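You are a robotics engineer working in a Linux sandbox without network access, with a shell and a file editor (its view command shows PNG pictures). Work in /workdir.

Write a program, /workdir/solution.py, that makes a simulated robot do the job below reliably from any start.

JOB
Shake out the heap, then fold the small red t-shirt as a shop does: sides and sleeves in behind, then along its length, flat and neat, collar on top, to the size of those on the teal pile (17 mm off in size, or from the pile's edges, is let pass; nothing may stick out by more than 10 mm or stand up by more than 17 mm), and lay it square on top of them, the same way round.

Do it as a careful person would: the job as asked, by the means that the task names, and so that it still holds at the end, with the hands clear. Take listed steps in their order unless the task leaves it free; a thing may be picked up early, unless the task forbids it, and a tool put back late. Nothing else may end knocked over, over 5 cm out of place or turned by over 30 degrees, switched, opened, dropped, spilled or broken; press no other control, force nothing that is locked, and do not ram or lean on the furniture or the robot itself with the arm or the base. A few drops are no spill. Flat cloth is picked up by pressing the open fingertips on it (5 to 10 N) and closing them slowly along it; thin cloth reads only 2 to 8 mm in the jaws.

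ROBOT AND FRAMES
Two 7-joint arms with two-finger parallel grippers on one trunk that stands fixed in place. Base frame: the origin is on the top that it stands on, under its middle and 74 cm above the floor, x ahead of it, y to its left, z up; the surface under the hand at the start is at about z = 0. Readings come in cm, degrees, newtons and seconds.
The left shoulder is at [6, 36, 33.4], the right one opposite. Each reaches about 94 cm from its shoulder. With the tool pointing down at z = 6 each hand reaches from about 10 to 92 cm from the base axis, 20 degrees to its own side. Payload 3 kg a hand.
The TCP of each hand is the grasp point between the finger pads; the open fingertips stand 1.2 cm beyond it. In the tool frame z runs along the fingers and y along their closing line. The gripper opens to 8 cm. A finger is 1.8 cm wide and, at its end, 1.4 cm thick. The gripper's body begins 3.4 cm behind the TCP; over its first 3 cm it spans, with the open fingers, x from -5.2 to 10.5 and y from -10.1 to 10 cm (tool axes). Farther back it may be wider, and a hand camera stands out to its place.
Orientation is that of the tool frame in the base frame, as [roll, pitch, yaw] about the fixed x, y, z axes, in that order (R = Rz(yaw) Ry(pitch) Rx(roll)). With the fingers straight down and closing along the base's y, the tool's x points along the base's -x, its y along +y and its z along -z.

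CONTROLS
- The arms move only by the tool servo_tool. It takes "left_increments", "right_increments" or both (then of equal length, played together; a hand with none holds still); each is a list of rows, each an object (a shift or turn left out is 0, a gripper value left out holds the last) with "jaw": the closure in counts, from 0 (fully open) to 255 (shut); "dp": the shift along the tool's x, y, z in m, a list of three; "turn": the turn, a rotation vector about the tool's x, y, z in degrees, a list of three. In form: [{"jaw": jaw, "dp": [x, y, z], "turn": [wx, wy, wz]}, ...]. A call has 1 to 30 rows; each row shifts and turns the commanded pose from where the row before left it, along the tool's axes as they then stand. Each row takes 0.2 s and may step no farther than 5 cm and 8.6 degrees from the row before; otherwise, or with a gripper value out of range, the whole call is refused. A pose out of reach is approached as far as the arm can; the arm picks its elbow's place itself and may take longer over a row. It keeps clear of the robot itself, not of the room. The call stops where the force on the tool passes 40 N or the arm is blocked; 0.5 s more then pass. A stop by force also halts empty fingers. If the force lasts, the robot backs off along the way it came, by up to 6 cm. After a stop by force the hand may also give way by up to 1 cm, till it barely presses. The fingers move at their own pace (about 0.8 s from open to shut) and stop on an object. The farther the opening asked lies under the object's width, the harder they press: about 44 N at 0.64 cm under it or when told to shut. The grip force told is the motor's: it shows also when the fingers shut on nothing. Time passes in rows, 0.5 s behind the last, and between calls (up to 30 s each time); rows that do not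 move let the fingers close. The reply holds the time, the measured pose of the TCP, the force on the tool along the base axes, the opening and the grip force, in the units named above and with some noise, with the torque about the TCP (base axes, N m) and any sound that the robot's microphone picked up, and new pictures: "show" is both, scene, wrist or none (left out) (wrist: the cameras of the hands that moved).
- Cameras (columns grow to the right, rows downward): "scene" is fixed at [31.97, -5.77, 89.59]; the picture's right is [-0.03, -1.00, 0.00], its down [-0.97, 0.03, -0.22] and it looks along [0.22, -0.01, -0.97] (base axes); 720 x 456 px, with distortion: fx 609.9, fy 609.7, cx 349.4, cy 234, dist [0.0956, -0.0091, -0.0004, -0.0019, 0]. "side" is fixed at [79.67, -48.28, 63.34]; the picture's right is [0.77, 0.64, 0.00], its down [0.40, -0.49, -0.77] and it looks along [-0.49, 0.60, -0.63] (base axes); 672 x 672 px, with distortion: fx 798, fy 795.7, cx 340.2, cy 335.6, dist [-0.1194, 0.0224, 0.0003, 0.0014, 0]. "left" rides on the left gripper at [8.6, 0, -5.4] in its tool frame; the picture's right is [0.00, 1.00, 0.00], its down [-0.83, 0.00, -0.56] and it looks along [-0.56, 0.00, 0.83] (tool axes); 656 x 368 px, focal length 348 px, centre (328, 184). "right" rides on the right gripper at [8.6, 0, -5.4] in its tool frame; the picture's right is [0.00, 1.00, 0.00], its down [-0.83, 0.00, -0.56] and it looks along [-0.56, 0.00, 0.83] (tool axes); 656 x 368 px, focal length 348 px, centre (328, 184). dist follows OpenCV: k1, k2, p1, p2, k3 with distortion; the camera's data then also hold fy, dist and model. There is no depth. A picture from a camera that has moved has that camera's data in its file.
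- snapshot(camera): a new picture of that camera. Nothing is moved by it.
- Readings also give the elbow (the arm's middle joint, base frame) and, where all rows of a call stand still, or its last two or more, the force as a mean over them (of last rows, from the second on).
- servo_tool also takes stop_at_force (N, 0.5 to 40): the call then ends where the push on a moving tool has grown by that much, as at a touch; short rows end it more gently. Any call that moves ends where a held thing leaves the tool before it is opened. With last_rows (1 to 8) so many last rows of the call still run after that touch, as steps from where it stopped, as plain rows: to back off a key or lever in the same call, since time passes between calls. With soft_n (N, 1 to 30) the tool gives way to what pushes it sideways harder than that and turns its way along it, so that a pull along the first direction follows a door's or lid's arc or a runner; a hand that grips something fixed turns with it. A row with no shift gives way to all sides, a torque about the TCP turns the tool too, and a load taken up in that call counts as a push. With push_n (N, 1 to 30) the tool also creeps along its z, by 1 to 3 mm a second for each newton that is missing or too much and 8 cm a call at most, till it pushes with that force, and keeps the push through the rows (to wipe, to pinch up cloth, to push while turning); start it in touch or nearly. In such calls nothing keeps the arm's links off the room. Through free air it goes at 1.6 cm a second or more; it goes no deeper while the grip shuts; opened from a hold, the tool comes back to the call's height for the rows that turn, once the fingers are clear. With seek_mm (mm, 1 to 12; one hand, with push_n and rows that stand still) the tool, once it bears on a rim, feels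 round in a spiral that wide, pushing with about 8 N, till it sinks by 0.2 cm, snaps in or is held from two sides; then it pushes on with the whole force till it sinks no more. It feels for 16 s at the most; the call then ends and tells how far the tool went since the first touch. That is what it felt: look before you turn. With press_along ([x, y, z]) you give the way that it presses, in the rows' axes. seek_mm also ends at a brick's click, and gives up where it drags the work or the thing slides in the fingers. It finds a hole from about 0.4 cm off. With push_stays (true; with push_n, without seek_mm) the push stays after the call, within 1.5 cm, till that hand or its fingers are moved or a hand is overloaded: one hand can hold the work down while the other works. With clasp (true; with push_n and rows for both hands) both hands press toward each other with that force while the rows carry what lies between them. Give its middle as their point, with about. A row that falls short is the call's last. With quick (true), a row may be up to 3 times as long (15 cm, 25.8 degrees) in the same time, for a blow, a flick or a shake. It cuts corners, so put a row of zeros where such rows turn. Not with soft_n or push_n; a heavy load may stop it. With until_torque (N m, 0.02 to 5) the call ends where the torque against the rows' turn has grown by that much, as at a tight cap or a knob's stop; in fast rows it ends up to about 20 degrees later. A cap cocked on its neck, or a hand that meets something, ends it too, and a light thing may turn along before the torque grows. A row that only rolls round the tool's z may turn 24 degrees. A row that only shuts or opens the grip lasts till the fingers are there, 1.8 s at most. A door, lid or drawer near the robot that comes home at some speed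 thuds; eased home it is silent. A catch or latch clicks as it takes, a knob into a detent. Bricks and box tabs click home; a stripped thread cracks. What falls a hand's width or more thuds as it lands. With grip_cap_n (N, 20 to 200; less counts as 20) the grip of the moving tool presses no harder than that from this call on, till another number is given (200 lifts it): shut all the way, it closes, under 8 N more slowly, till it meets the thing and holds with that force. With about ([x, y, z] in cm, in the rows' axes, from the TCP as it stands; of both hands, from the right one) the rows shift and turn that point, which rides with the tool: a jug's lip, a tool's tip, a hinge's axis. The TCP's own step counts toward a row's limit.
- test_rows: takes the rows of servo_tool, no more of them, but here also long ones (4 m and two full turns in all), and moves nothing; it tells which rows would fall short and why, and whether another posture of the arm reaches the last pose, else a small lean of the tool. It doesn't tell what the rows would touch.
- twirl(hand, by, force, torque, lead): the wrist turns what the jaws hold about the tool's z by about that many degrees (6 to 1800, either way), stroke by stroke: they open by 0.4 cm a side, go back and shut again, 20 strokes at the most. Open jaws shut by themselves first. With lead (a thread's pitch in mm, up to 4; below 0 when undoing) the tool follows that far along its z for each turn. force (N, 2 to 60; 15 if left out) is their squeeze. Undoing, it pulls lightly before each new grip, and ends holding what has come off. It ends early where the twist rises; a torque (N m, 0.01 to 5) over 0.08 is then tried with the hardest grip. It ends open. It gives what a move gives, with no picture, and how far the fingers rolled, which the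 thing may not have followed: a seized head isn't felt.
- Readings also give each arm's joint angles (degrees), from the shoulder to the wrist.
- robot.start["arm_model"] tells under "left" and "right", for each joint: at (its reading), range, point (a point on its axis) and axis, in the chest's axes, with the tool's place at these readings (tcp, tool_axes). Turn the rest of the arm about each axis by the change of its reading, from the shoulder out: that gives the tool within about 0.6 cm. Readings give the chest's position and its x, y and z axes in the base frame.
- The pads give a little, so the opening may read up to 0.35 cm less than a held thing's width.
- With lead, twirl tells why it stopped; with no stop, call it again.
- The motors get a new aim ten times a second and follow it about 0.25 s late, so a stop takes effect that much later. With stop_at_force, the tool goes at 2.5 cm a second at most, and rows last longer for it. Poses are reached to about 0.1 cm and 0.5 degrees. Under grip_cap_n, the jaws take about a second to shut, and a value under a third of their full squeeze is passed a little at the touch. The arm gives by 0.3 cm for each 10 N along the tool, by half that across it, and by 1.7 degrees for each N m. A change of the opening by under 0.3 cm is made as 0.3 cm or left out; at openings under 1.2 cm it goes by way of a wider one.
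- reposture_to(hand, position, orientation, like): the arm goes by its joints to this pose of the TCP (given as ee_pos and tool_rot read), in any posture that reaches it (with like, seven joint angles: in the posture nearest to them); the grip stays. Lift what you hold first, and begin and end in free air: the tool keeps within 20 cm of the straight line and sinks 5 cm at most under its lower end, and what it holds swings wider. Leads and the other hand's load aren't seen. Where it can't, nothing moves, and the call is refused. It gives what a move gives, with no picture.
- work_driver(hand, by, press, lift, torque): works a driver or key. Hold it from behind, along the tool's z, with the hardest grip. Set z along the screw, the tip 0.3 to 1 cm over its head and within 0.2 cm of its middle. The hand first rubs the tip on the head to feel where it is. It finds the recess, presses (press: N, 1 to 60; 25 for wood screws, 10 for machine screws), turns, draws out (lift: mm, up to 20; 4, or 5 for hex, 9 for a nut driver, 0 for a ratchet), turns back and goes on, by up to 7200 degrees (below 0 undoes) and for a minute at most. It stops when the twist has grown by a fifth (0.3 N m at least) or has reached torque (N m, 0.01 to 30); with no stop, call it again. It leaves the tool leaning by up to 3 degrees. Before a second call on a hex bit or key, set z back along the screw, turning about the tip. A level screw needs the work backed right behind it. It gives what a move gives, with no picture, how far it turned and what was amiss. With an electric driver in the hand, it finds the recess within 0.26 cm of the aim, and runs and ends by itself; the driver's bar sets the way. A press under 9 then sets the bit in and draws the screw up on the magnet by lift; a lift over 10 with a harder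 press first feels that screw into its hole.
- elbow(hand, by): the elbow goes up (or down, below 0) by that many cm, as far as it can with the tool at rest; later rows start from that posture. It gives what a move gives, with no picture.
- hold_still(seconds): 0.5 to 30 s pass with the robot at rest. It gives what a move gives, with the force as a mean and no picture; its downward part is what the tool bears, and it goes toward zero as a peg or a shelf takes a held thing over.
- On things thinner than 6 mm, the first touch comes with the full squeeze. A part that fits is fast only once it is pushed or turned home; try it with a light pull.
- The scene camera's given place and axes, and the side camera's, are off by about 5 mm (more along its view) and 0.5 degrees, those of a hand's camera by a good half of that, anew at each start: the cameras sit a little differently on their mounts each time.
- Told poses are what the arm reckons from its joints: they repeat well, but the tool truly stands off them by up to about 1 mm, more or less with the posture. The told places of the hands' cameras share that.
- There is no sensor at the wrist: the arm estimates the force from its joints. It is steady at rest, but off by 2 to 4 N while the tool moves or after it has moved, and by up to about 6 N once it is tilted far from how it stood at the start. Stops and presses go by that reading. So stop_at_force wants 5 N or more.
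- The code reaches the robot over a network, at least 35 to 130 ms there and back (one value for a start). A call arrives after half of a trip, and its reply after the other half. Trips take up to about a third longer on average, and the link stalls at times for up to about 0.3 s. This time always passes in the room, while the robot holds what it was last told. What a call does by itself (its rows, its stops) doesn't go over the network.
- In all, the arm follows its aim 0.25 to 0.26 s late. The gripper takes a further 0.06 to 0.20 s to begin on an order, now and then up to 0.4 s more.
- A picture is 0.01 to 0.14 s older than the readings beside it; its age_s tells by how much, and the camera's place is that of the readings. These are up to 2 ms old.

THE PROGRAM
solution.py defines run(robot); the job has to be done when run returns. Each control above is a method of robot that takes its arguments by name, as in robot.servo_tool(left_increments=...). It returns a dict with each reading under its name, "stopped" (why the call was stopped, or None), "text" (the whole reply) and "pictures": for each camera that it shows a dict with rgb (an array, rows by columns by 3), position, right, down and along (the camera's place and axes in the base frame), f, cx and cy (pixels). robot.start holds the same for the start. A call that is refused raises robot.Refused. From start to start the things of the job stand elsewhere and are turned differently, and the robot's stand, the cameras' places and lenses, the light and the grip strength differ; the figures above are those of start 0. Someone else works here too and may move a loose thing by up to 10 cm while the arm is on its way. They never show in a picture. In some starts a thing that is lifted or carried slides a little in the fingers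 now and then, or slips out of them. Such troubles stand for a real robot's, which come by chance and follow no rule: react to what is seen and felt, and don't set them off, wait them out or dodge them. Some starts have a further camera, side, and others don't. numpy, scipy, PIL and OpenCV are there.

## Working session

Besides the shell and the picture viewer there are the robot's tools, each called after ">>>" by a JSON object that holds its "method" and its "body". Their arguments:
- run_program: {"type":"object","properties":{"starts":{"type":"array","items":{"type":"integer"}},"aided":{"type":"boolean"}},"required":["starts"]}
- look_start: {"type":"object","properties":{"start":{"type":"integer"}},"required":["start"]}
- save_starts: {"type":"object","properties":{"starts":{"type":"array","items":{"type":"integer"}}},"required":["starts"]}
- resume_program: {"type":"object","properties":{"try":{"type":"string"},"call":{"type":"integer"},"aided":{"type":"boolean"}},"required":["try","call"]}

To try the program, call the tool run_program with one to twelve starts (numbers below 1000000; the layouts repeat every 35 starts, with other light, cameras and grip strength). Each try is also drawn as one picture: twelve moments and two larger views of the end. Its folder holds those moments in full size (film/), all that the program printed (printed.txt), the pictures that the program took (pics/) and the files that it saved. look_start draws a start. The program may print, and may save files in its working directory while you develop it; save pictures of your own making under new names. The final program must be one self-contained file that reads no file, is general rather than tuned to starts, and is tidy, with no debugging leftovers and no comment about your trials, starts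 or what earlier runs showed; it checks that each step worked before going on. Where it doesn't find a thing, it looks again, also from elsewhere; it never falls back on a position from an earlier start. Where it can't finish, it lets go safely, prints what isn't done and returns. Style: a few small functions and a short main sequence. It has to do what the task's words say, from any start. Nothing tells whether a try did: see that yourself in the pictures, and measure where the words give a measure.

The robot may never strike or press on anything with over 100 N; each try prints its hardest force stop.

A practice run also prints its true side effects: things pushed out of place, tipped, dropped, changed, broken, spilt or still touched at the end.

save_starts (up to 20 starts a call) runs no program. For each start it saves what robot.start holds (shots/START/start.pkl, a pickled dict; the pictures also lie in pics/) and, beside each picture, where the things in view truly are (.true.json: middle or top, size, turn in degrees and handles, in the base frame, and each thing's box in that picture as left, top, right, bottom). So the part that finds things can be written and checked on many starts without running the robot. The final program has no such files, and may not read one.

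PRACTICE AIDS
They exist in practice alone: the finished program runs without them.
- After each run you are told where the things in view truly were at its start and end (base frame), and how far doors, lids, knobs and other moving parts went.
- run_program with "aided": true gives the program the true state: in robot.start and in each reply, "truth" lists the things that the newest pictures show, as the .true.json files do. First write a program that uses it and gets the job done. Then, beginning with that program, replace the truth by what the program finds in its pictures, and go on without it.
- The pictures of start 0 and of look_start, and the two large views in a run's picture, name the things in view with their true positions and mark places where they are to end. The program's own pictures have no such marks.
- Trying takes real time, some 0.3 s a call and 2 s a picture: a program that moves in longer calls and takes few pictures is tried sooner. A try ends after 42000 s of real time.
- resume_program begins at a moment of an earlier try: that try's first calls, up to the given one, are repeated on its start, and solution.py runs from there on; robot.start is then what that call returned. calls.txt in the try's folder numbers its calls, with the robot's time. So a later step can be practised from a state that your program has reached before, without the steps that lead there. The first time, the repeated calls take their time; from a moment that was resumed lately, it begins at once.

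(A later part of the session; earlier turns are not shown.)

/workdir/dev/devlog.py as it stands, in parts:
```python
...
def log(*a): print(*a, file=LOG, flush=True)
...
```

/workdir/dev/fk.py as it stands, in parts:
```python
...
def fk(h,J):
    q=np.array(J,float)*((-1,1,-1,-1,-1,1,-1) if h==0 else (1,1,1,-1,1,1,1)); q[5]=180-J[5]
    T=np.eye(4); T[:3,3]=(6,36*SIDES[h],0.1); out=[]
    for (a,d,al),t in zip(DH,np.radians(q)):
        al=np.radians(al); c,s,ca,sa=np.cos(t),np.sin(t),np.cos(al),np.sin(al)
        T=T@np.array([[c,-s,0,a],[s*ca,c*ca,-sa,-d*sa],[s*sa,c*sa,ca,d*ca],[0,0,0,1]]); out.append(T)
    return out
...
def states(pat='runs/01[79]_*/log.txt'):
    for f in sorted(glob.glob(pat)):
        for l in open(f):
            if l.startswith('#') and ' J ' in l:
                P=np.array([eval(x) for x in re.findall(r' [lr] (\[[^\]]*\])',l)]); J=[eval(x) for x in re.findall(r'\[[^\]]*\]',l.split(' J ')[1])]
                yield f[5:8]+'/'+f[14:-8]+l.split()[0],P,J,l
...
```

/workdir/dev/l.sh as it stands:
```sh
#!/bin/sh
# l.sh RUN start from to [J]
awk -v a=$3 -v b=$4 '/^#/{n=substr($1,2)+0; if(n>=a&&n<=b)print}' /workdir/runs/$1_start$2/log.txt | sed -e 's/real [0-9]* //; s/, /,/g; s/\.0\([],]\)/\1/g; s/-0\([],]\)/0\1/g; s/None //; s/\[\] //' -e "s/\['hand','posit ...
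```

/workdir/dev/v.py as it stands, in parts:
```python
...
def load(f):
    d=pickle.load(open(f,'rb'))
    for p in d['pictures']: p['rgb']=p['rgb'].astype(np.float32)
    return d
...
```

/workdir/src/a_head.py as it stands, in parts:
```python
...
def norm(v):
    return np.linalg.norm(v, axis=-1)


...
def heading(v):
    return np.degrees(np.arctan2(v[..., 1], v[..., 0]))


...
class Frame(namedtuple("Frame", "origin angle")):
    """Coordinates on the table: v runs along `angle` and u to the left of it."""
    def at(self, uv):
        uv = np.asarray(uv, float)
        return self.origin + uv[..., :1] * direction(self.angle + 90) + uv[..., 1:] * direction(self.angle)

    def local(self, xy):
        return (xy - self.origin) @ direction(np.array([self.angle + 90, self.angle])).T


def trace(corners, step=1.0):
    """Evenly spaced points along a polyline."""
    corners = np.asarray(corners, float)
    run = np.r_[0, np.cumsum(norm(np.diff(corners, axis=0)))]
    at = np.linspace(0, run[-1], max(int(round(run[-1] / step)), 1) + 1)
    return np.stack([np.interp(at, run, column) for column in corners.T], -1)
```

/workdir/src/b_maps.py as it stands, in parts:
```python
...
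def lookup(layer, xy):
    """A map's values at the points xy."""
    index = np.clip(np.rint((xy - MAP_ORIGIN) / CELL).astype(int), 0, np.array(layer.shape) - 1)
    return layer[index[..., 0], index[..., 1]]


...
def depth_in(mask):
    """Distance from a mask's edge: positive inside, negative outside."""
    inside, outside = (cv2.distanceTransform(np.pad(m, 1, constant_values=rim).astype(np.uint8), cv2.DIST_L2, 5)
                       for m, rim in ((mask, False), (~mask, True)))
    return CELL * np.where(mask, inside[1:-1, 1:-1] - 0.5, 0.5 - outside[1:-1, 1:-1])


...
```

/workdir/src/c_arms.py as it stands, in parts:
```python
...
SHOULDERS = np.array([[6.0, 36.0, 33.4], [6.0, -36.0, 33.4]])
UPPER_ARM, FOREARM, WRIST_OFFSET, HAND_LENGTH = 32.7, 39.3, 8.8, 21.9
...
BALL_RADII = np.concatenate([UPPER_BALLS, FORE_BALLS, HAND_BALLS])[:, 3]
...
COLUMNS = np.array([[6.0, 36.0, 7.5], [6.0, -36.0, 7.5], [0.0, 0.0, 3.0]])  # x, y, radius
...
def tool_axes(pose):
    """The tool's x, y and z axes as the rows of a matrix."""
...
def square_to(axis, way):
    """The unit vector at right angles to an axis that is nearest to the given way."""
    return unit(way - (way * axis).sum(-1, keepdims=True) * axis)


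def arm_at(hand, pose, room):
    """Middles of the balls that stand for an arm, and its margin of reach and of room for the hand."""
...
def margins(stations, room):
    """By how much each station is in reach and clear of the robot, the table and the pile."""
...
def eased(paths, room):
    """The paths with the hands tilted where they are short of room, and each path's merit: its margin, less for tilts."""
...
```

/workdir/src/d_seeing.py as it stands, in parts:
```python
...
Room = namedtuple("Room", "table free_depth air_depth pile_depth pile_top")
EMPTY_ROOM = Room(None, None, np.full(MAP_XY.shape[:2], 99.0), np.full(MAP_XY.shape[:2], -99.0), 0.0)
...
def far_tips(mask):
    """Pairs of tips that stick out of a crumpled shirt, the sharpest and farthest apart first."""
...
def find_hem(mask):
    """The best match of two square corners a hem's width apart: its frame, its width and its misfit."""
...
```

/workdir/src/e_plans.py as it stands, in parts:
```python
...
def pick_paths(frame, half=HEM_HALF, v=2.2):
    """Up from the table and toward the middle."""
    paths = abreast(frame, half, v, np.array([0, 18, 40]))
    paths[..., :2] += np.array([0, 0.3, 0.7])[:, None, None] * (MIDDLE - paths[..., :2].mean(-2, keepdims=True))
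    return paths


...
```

View /workdir/viz/a.jpg

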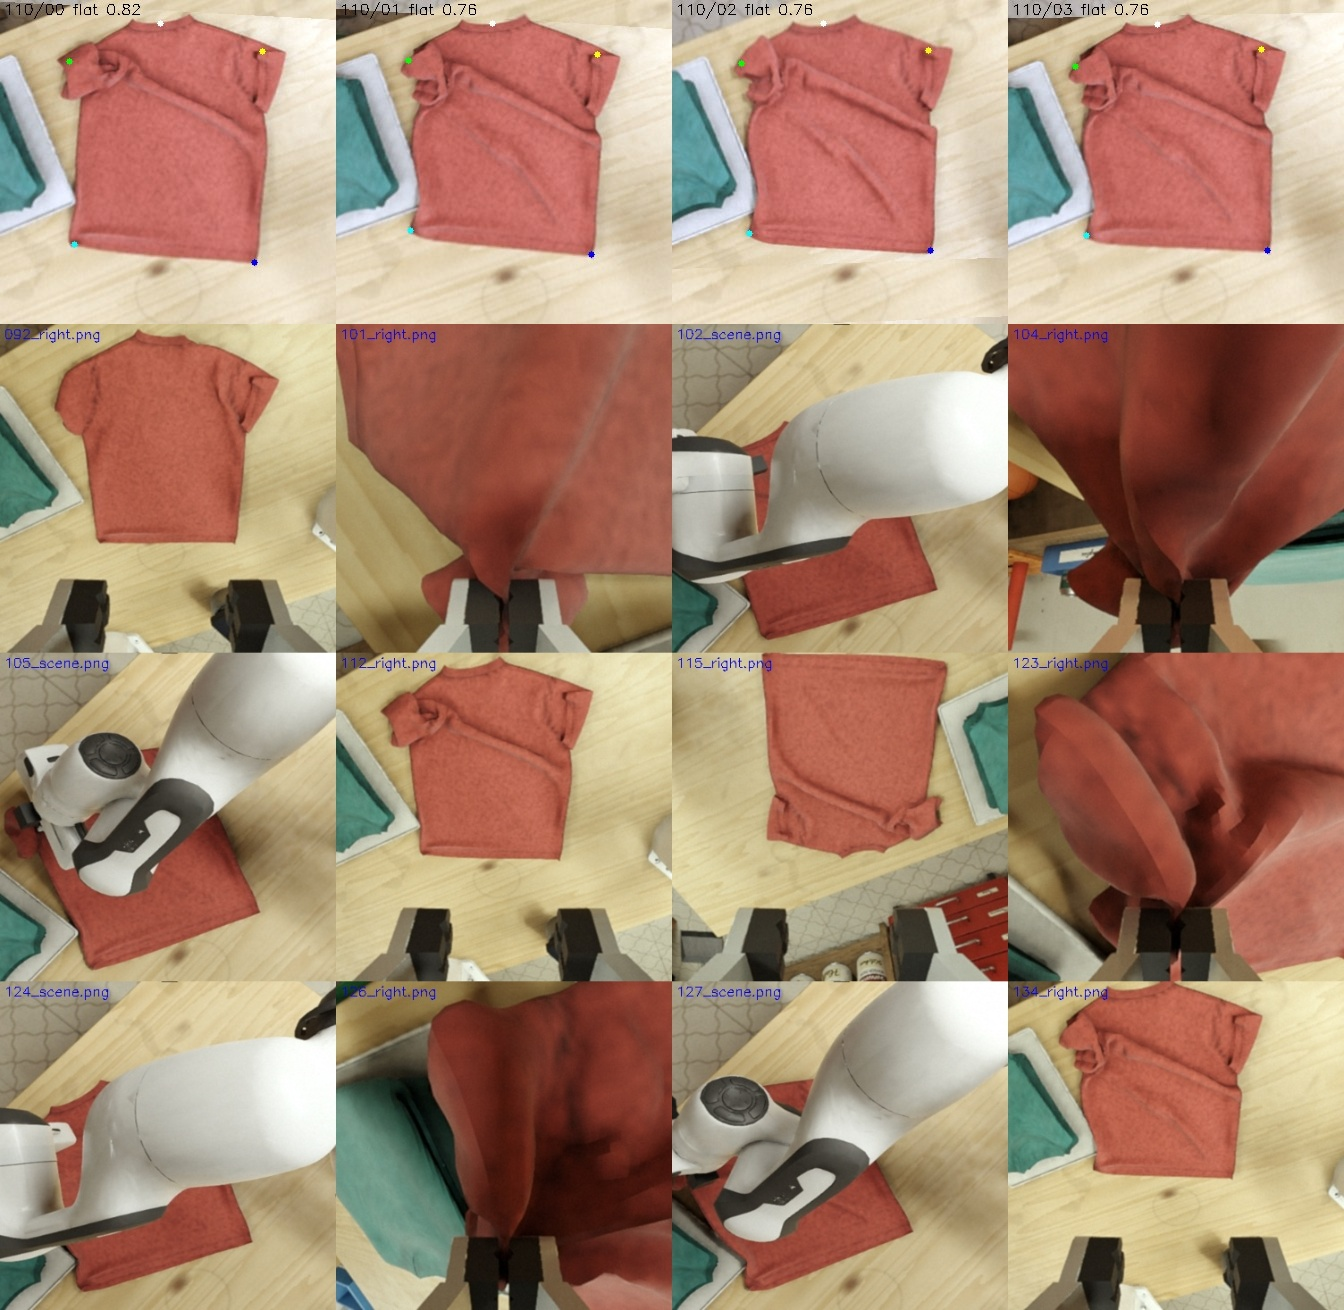

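```bash
cd /workdir && python - <<'E'
import pickle
m=pickle.load(open('shots/0/start.pkl','rb'))['arm_model']
for h in ('left','right'):
    v=m[h]; J=v['joints'] if 'joints' in v else v
    print(h,[j['range'] for j in (J.values() if isinstance(J,dict) else J) if isinstance(j,dict) and 'range' in j])
E
cat > dev/t26.py <<'E'
exec(open('/workdir/dev/fk.py').read())
A=[];prev=None
for n,P,J,l in states('runs/02[89]_*/log.txt'):
    for h in BOTH:
        b,m=arm_at(h,P[h],EMPTY_ROOM); w=fk(h,J[h])[5][:3,3]
        col=norm(b[9:,None,:2]-COLUMNS[:,:2])-BALL_RADII[9:,None]
        ax=tool_axes(P[h]); top=P[h,:3]-HAND_LENGTH*ax[2]; span=norm(top+WRIST_OFFSET*square_to(ax[2],SHOULDERS[h]+(0,0,15)-top)-SHOULDERS[h])
        A.append(dict(n=n,h=h,own=col[:,h].min(),other=col[:,1-h].min(),ob=9+col[:,1-h].argmin(),mid=col[:,2].min(),span=span,J=J[h],rep='repos' in l,z=P[h,2],stop='near' in l or 'blocked' in l,jump=prev and 'repos' not in l and abs(J[h][2]-prev[h][2])))
    prev=J
for k in ('own','other','mid'):
    seen=set(); o=[]
    for a in sorted(A,key=lambda a:a[k]):
        key=a['n'].split('#')[0]
        if key in seen: continue
        seen.add(key); o.append('%s h%d %.1f z%.0f%s'%(a['n'],a['h'],a[k],a['z'],' b%d'%a['ob'] if k=='other' else ''))
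    print(k,o[:10])
R=np.array([(a['span'],abs(a['J'][2]),a['J'][3]) for a in A if a['rep']])
for lo in range(21,36,1):
    m=(R[:,0]>=lo)&(R[:,0]<lo+1)
    if m.any(): print(lo,m.sum(),np.percentile(R[m,1],(50,90)),np.median(R[m,2]),end=' | ')
print(); print([(a['n'],a['h'],a['jump']) for a in A if a['jump'] and a['jump']>55])
E
python dev/t26.py; grep -h "blocked" runs/029*/log.txt | sed 's/F\[[^]]*\]//g; s/real.*clk [0-9.]* //; s/, /,/g; s/ E .*//' | cut -c1-250
```

```text
left []
right []
own ['028/101#151 h0 6.2 z49', '028/72#186 h1 10.7 z40', '029/130#66 h1 11.9 z9', '028/86#134 h1 12.6 z1', '029/111#65 h1 12.8 z1', '028/84#39 h0 12.9 z47', '028/78#39 h0 12.9 z47', '028/100#118 h1 13.0 z40', '029/136#66 h1 13.0 z9', '029/110#202 h1 13.2 z1']
other ['029/130#112 h0 9.4 z10 b15', '028/82#143 h0 9.5 z16 b15', '029/111#102 h0 9.9 z9 b15', '029/114#103 h0 10.0 z5 b15', '029/110#253 h0 10.1 z8 b15', '029/112#42 h0 10.2 z2 b15', '029/120#115 h0 10.2 z2 b15', '029/134#143 h0 10.3 z1 b15', '029/107#41 h0 10.4 z3 b15', '028/101#42 h0 11.1 z9 b15']
mid ['028/78#67 h1 3.0 z1', '029/120#42 h0 3.2 z9', '029/114#303 h1 3.4 z0', '029/112#86 h0 3.5 z10', '029/107#85 h0 3.7 z10', '029/134#233 h0 3.8 z0', '028/70#66 h1 4.4 z9', '028/87#66 h1 4.4 z9', '028/75#104 h0 4.7 z0', '028/72#62 h0 4.7 z40']
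23 1 [22. 22.] 169.0 | 24 4 [37.  40.1] 166.0 | 25 42 [32. 38.] 166.0 | 26 68 [32. 38.] 164.0 | 27 69 [29. 36.] 162.0 | 28 54 [31.5 41.1] 161.0 | 29 30 [12.5 31.1] 159.0 | 30 27 [18.  48.4] 157.0 | 31 17 [21.  39.4] 156.0 | 32 13 [ 8.  16.4] 154.0 | 33 13 [15.  28.4] 152.0 | 34 22 [ 5. 14.] 150.0 | 35 20 [ 4.  17.2] 148.5 | 
[('028/101#97', 1, 65), ('028/78#136', 0, 136), ('028/84#63', 0, 68), ('029/107#135', 0, 115), ('029/107#383', 0, 66), ('029/111#144', 0, 57), ('029/111#264', 0, 73), ('029/112#137', 0, 108), ('029/112#272', 0, 61), ('029/114#41', 0, 70), ('029/114#329', 0, 64), ('029/117#297', 1, 64), ('029/120#129', 0, 163), ('029/134#279', 0, 56), ('029/134#285', 0, 61), ('029/136#40', 1, 58), ('029/136#116', 0, 76), ('029/136#143', 0, 74)]
#379 l [31.4,-15.1,1.1,30.7,11.7,7.4]  g3.82 r [41.8,-8.7,1.0,210.9,-12.1,-6.4]  g3.78 stopped in row 2 (left hand): the arm was blocked (arm near  [] 10 servo J [80,37,-13,118,-12,29,110] [33,26,4,135,1,32,-175]
```

```bash
cd /workdir && cat > dev/t27.py <<'E'
exec(open('/workdir/dev/v.py').read().split("if __name__")[0])
R=[]
for f in sorted(glob.glob('runs/0[12][789]_*/look*.pkl')):
    d=pickle.load(open(f,'rb'))
    if d['tag']!='survey' or not d['truth']: continue
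    fr,w,m=find_hem(d['mask'])
    if m>2.3: continue
    c=fr.local(np.array(d['truth']['own_corners'])[:2,:2]); T=np.array([(w/2,0),(-w/2,0)]); e=min(norm(c-T).max(),norm(c[::-1]-T).max())
    rim = trace(np.array([(-1, 9), (-1, 0), (1, 0), (1, 9)]) * (w / 2, 1)); r=np.minimum(np.abs(lookup(depth_in(d['mask']), fr.at(rim))), 3).mean()
    R.append((m,w,r,e))
R=np.array(sorted(R))
for nm,m in (('true',R[:,3]<3.2),('near',(R[:,3]>=3.2)&(R[:,3]<6)),('false',R[:,3]>=6)):
    print(nm,m.sum(),' '.join('%.1f/%.0f/%.1f'%tuple(r[:3]) for r in R[m] if r[0]>0.85 or nm!='true'))
d=load('runs/029_start109/look00.pkl'); room=Room(*pickle.load(open('runs/029_start109/room.pkl','rb'))['room'])
for (a,b),worth in zip(*far_tips(d['mask'])):
    p,m=eased(pick_paths(Frame((a + b) / 2, heading(a - b) - 90), norm(a - b) / 2 - 1.6, 0),room); print(a,b,round(worth,1),m,margins(p,room).ravel())
print(d['truth']['own_corners'])
E
python dev/t27.py; python - <<'E'
import glob,json
for f in sorted(glob.glob('/workdir/runs/029_start117/pics/*left.json'),key=lambda f:int(f.split('/')[-1].split('_')[0])):
    p=json.load(open(f)); 
    if p['position'][1]>30 and 40<p['position'][2]<50: print(f[-14:],p['position'])
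E
sh dev/l.sh 029 109 72 78 | sed 's/clk [0-9.]* //'
```

```text
true 64 0.9/30/0.7 0.9/31/0.4 0.9/31/0.4 0.9/30/0.5 0.9/30/0.5 0.9/29/0.5 0.9/31/0.5 0.9/30/0.5 0.9/31/0.5 0.9/29/0.5 0.9/30/0.6 0.9/31/0.5 1.0/30/0.6 1.0/30/0.6 1.0/29/0.6 1.0/30/0.6 1.0/30/0.6 1.0/30/0.6 1.0/31/0.5 1.0/32/0.5 1.0/29/0.6 1.0/30/0.6 1.0/29/0.6 1.1/31/0.6 1.1/30/0.7 1.1/31/0.7 1.1/30/0.7 1.2/30/0.8 1.2/30/0.8 1.2/29/0.7 1.2/26/0.6 1.2/31/0.7 1.3/26/0.5 1.3/28/0.8 1.3/31/0.8 1.3/26/0.6 1.7/28/1.1
near 9 1.0/27/0.5 1.1/29/0.6 1.2/24/0.2 1.3/26/0.5 1.3/27/0.8 1.5/23/0.5 1.8/23/0.8 1.9/28/1.3 1.9/23/0.8
false 20 1.2/24/0.3 1.2/29/0.7 1.3/25/0.4 1.3/23/0.2 1.4/32/0.8 1.4/23/0.4 1.5/31/0.9 1.5/30/1.1 1.6/29/1.1 1.6/25/0.7 1.7/25/0.8 1.7/25/0.8 1.7/23/0.6 1.8/25/0.9 1.9/32/1.2 1.9/31/1.3 1.9/28/1.3 2.0/24/0.9 2.0/25/1.1 2.1/31/1.5
[37.6  6.8] [60.7 13.3] 29.4 [-4.6 -4.6] [-4.3  2.7  2.5 -4.3  2.9  3.6]
[37.6  6.8] [60.8  7.3] 27.6 [-6.  -5.7] [-5.6  3.5  2.5 -5.3  2.3  4.9]
[60.7 13.3] [41.  11.8] 25.0 [-2.7 -6.1] [-2.3  2.5  3.3 -5.6  5.2  2. ]
[44.6  0.6] [60.7 13.3] 24.8 [ 0.2 -0.2] [0.7 2.8 3.7 0.1 2.  2.1]
[60.8  7.3] [41.  11.8] 24.6 [-0.8 -5. ] [-0.3  2.2  3.5 -4.7  3.   2.2]
[48.7 -1.5] [60.7 13.3] 24.4 [-1.3  0.9] [-0.8  2.3  2.4  1.2  1.8  2.9]
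[[50.2, 11.5, 0.8], [48.4, 9.5, 0.1], [39.4, 7.0, 0.1], [59.8, 5.9, 0.2]]
/021_left.json [52.67, 58.26, 45.87]
/233_left.json [52.58, 58.36, 45.91]
/266_left.json [38.24, 35.31, 45.43]
/268_left.json [62.91, 43.49, 45.34]
/288_left.json [52.66, 58.26, 45.88]
#72 l [59.3,12.4,2.6,-138.1,19,17.2] F[-2.1,0,-0.9] g3.49 r [45.2,-0.4,2.9,42.2,10.4,9.5] F[0.2,0.8,0.7] g3.5 4 servo
#73 l [60,13.1,0.8,-138.1,18.9,17.1] F[-1.3,-0.4,1.3] g3.49 r [45.4,-0.2,1.4,42.2,10.5,9.5] F[0.4,-0.5,1] g3.5 ['push_n'] 13 servo
#74 l [60.2,13.1,0.8,-137.7,19.2,17.2] F[-0.7,-0.3,0.2] g0.37 r [45.6,-0.2,1.5,42.2,10.5,9.7] F[0.6,-0.5,1.6] g0.59 10 servo
#75 l [60.2,13.1,1.8,-137.7,19.2,17.2] F[-0.5,1.1,-0.9] g0.37 r [45.7,-0.2,2.3,42.2,10.5,9.5] F[0,0.6,-0.5] g0.59 1 servo
#76 l [55.7,8.6,40,-137.9,-7.3,-6.6] F[0.1,1.9,-0.5] g0.37 r [40.9,-4.5,40,42.3,0.1,-0.2] F[-0.3,0.3,-0.4] g0.59 9 servo
#77 l [40.7,-12.5,47.1,-50.1,6.1,-7.7] F[-0.3,0.4,0.1] g0.36 r [53.4,-27.7,47,130,-0.3,0.2] F[-1.2,1.2,0.3] g0.58 17 servo
#78 l [34.6,-5.3,46.9,-50.1,1.7,-2.1] F[-1.9,1.3,-0.7] g0.36 r [59.4,-34.8,47,129.8,0.1,-0.2] F[0.7,-0.2,0.8] g0.0 stopped in row 22 (right hand): the force on the tool change ['stop_at_force'] 27 servo
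```

```bash
cd /workdir; ls; ls src dev; wc -l src/*; cat src/a_*.py src/b_*.py
```

```text
data
dev
pics
runs
shots
solution.py
src
start0
viz
dev:
base0.py
base1.py
build.sh
claims
collect.py
devlog.py
e13.py
e15.py
e16.py
e18.py
e19.py
e20.py
e21.py
e22.py
e23.py
e25.py
e27.py
e28.py
e29.py
e30.py
ed.py
exp.py
exp_reach.py
fake.py
fk.py
geo.py
h.py
hooks.py
l.sh
lay.py
looks.py
m.py
n.py
sheet0.py
sheet1.py
src_027
src_028
starts.py
t1.py
t10.py
t11.py
t12.py
t13.py
t14.py
t15.py
t16.py
t17.py
t18.py
t19.py
t2.py
t20.py
t21.py
t22.py
t23.py
t24.py
t25.py
t26.py
t27.py
t3.py
t4.py
t5.py
t6.py
t7.py
t8.py
t9.py
v.py
w.py

src:
a_head.py
b_maps.py
c_arms.py
d_seeing.py
e_plans.py
f_hands.py
g_steps.py
   70 src/a_head.py
  122 src/b_maps.py
  280 src/c_arms.py
  237 src/d_seeing.py
  134 src/e_plans.py
  119 src/f_hands.py
  221 src/g_steps.py
 1183 total
"""Shake out a red t-shirt, fold it as a shop does and lay it on the teal pile.

Lengths are in cm and angles in degrees, in the robot's base frame. The shirt's own
coordinates are u (across, from the middle) and v (from the hem toward the collar).
"""
from collections import namedtuple
from contextlib import suppress
from functools import reduce
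from itertools import product

import cv2
import numpy as np
from scipy.optimize import minimize
from scipy.spatial.transform import Rotation

LEFT, RIGHT = BOTH = (0, 1)
NAMES = ("left", "right")
SIDES = np.array([1, -1])


class Trouble(Exception):
    """A step did not come out as it should."""


def require(condition, complaint):
    if not condition:
        raise Trouble(complaint)


# ---------------------------------------------------------------- plane geometry

def norm(v):
    return np.linalg.norm(v, axis=-1)


def unit(v):
    v = np.asarray(v, float)
    return v / np.maximum(norm(v), 1e-9)[..., None]


def heading(v):
    return np.degrees(np.arctan2(v[..., 1], v[..., 0]))


def direction(angle):
    return np.stack([np.cos(np.radians(angle)), np.sin(np.radians(angle))], -1)


def wrap(angle, middle=0, period=360):
    return (angle - middle + period / 2) % period - period / 2 + middle


class Frame(namedtuple("Frame", "origin angle")):
    """Coordinates on the table: v runs along `angle` and u to the left of it."""

    def at(self, uv):
        uv = np.asarray(uv, float)
        return self.origin + uv[..., :1] * direction(self.angle + 90) + uv[..., 1:] * direction(self.angle)

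    def local(self, xy):
        return (xy - self.origin) @ direction(np.array([self.angle + 90, self.angle])).T


def trace(corners, step=1.0):
    """Evenly spaced points along a polyline."""
    corners = np.asarray(corners, float)
    run = np.r_[0, np.cumsum(norm(np.diff(corners, axis=0)))]
    at = np.linspace(0, run[-1], max(int(round(run[-1] / step)), 1) + 1)
    return np.stack([np.interp(at, run, column) for column in corners.T], -1)


# ---------------------------------------------------------------- pictures as maps of the table

CELL = 0.2
MAP_ORIGIN = np.array([-6.0, -76.0])
MAP_XY = (MAP_ORIGIN + CELL * np.stack(np.mgrid[:530, :760], -1)).astype(np.float32)
FINGER_ROW = 272  # below this row a hand camera sees its own fingers


def sample(picture, xy, z):
    """Colours that a hand camera saw at the points xy of height z, and whether it saw them."""
    ray = np.concatenate([xy, np.full(xy.shape[:-1] + (1,), z)], -1) - picture["position"]
    depth = np.maximum(ray @ picture["along"], 1e-3)
    column = picture["f"] * (ray @ picture["right"]) / depth + picture["cx"]
    row = picture["f"] * (ray @ picture["down"]) / depth + picture["cy"]
    seen = (column > 1) & (column < picture["rgb"].shape[1] - 2) & (row > 1) & (row < FINGER_ROW)
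    colours = cv2.remap(picture["rgb"].astype(np.float32), column.astype(np.float32), row.astype(np.float32),
                        cv2.INTER_LINEAR, borderMode=cv2.BORDER_REPLICATE)
    return colours + 1e-3, seen


def lookup(layer, xy):
    """A map's values at the points xy."""
    index = np.clip(np.rint((xy - MAP_ORIGIN) / CELL).astype(int), 0, np.array(layer.shape) - 1)
    return layer[index[..., 0], index[..., 1]]


def area(mask):
    return mask.sum() * CELL ** 2


def opened(mask, size):
    disc = cv2.getStructuringElement(cv2.MORPH_ELLIPSE, (int(size / CELL) | 1,) * 2)
    return cv2.morphologyEx(mask.astype(np.uint8), cv2.MORPH_OPEN, disc) > 0


def depth_in(mask):
    """Distance from a mask's edge: positive inside, negative outside."""
    inside, outside = (cv2.distanceTransform(np.pad(m, 1, constant_values=rim).astype(np.uint8), cv2.DIST_L2, 5)
                       for m, rim in ((mask, False), (~mask, True)))
    return CELL * np.where(mask, inside[1:-1, 1:-1] - 0.5, 0.5 - outside[1:-1, 1:-1])


def largest(mask, convex=False):
    """The largest patch of a mask, with its holes filled."""
    contours, _ = cv2.findContours(mask.astype(np.uint8), cv2.RETR_EXTERNAL, cv2.CHAIN_APPROX_NONE)
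    patch = np.zeros(mask.shape, np.uint8)
    if contours:
        contour = max(contours, key=cv2.contourArea)
        cv2.fillPoly(patch, [cv2.convexHull(contour) if convex else contour], 1)
    return patch > 0


def tints(colours):
    """Log ratios red to green and green to blue, which shadows hardly change."""
    return np.log(colours[..., 0] / colours[..., 1]), np.log(colours[..., 1] / colours[..., 2])


def balanced(picture, table):
    """The picture with its colours scaled so that the table's wood, which is bright and yellow, is neutral."""
    colours, seen = sample(picture, MAP_XY[::3, ::3], 0)
    wood = colours[seen & table[::3, ::3]]
    require(len(wood) > 50, "the table is not in view")
    wood = wood[wood[:, 1] >= 0.7 * np.percentile(wood[:, 1], 93)]
    wood = wood[tints(wood)[1] >= np.percentile(tints(wood)[1], 45)]
    return dict(picture, rgb=(picture["rgb"] + np.float32(4)) / np.median(wood, axis=0))


def is_red(colours):
    redness, yellowness = tints(colours)
    return redness - 0.5 * yellowness > 0.24


def is_teal(colours):
    return tints(colours)[0] < -0.42


def agreed(pictures, test, z, xy=MAP_XY):
    """Where the test holds at height z in every picture that shows the place."""
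    passed, shown = np.ones(xy.shape[:2], bool), np.zeros(xy.shape[:2], bool)
    for picture in pictures:
        colours, seen = sample(picture, xy, z)
        passed &= test(colours) | ~seen
        shown |= seen
    return passed & shown


def best_span(places, weights):
    """The interval of places, to the nearest half cm, whose weights have the greatest sum."""
    sums = np.r_[0, np.cumsum(np.bincount(np.rint(2 * (places - places.min())).astype(int), weights))]
    end = np.argmax(sums - np.minimum.accumulate(sums))
    return places.min() - 0.25 + np.array([np.argmin(sums[:end + 1]), end]) / 2


def best_rectangle(votes):
    """Mask of the rectangle that gathers the most votes."""
    xy, weights = MAP_XY[::4, ::4].reshape(-1, 2), votes[::4, ::4].ravel()
    found = []
    for angle in np.arange(0.5, 90):
        frame = Frame(np.zeros(2), angle)
        uv, spans = frame.local(xy), np.zeros((2, 2))
        within = weights > -np.inf
        for axis in (0, 1) * 3:
            spans[axis] = best_span(uv[:, axis], np.where(within, weights, 0) + 0.5 * (not spans.any()))
            within = (uv[:, axis] > spans[axis, 0]) & (uv[:, axis] < spans[axis, 1])
        found.append((weights[((uv > spans[:, 0]) & (uv < spans[:, 1])).all(1)].sum(), frame, spans))
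    _, frame, spans = max(found, key=lambda entry: entry[0])
    uv = frame.local(MAP_XY)
    return ((uv > spans[:, 0]) & (uv < spans[:, 1])).all(-1)


def find_table(pictures):
    """The table's top: the rectangle that is most like the wood right in front of the robot."""
    votes, shown = np.zeros(MAP_XY.shape[:2]), np.zeros(MAP_XY.shape[:2])
    for picture in pictures:
        colours, seen = sample(balanced(picture, norm(MAP_XY - (34, 0)) < 33), MAP_XY, 0)
        red, green, blue = np.moveaxis(cv2.blur(colours, (5, 5)), -1, 0)
        woodiness = 1.35 * np.minimum(1.06 * red, green) - blue
        vote = np.clip(8 * (woodiness / np.percentile(woodiness[seen], 96) - 0.66), -1, 1)
        votes += seen * np.where((red > 1.4 * green) | (green > 1.4 * red), -0.1, vote)
        shown += seen
    return best_rectangle(np.where(shown > 0, votes / np.maximum(shown, 1), -0.05))
```

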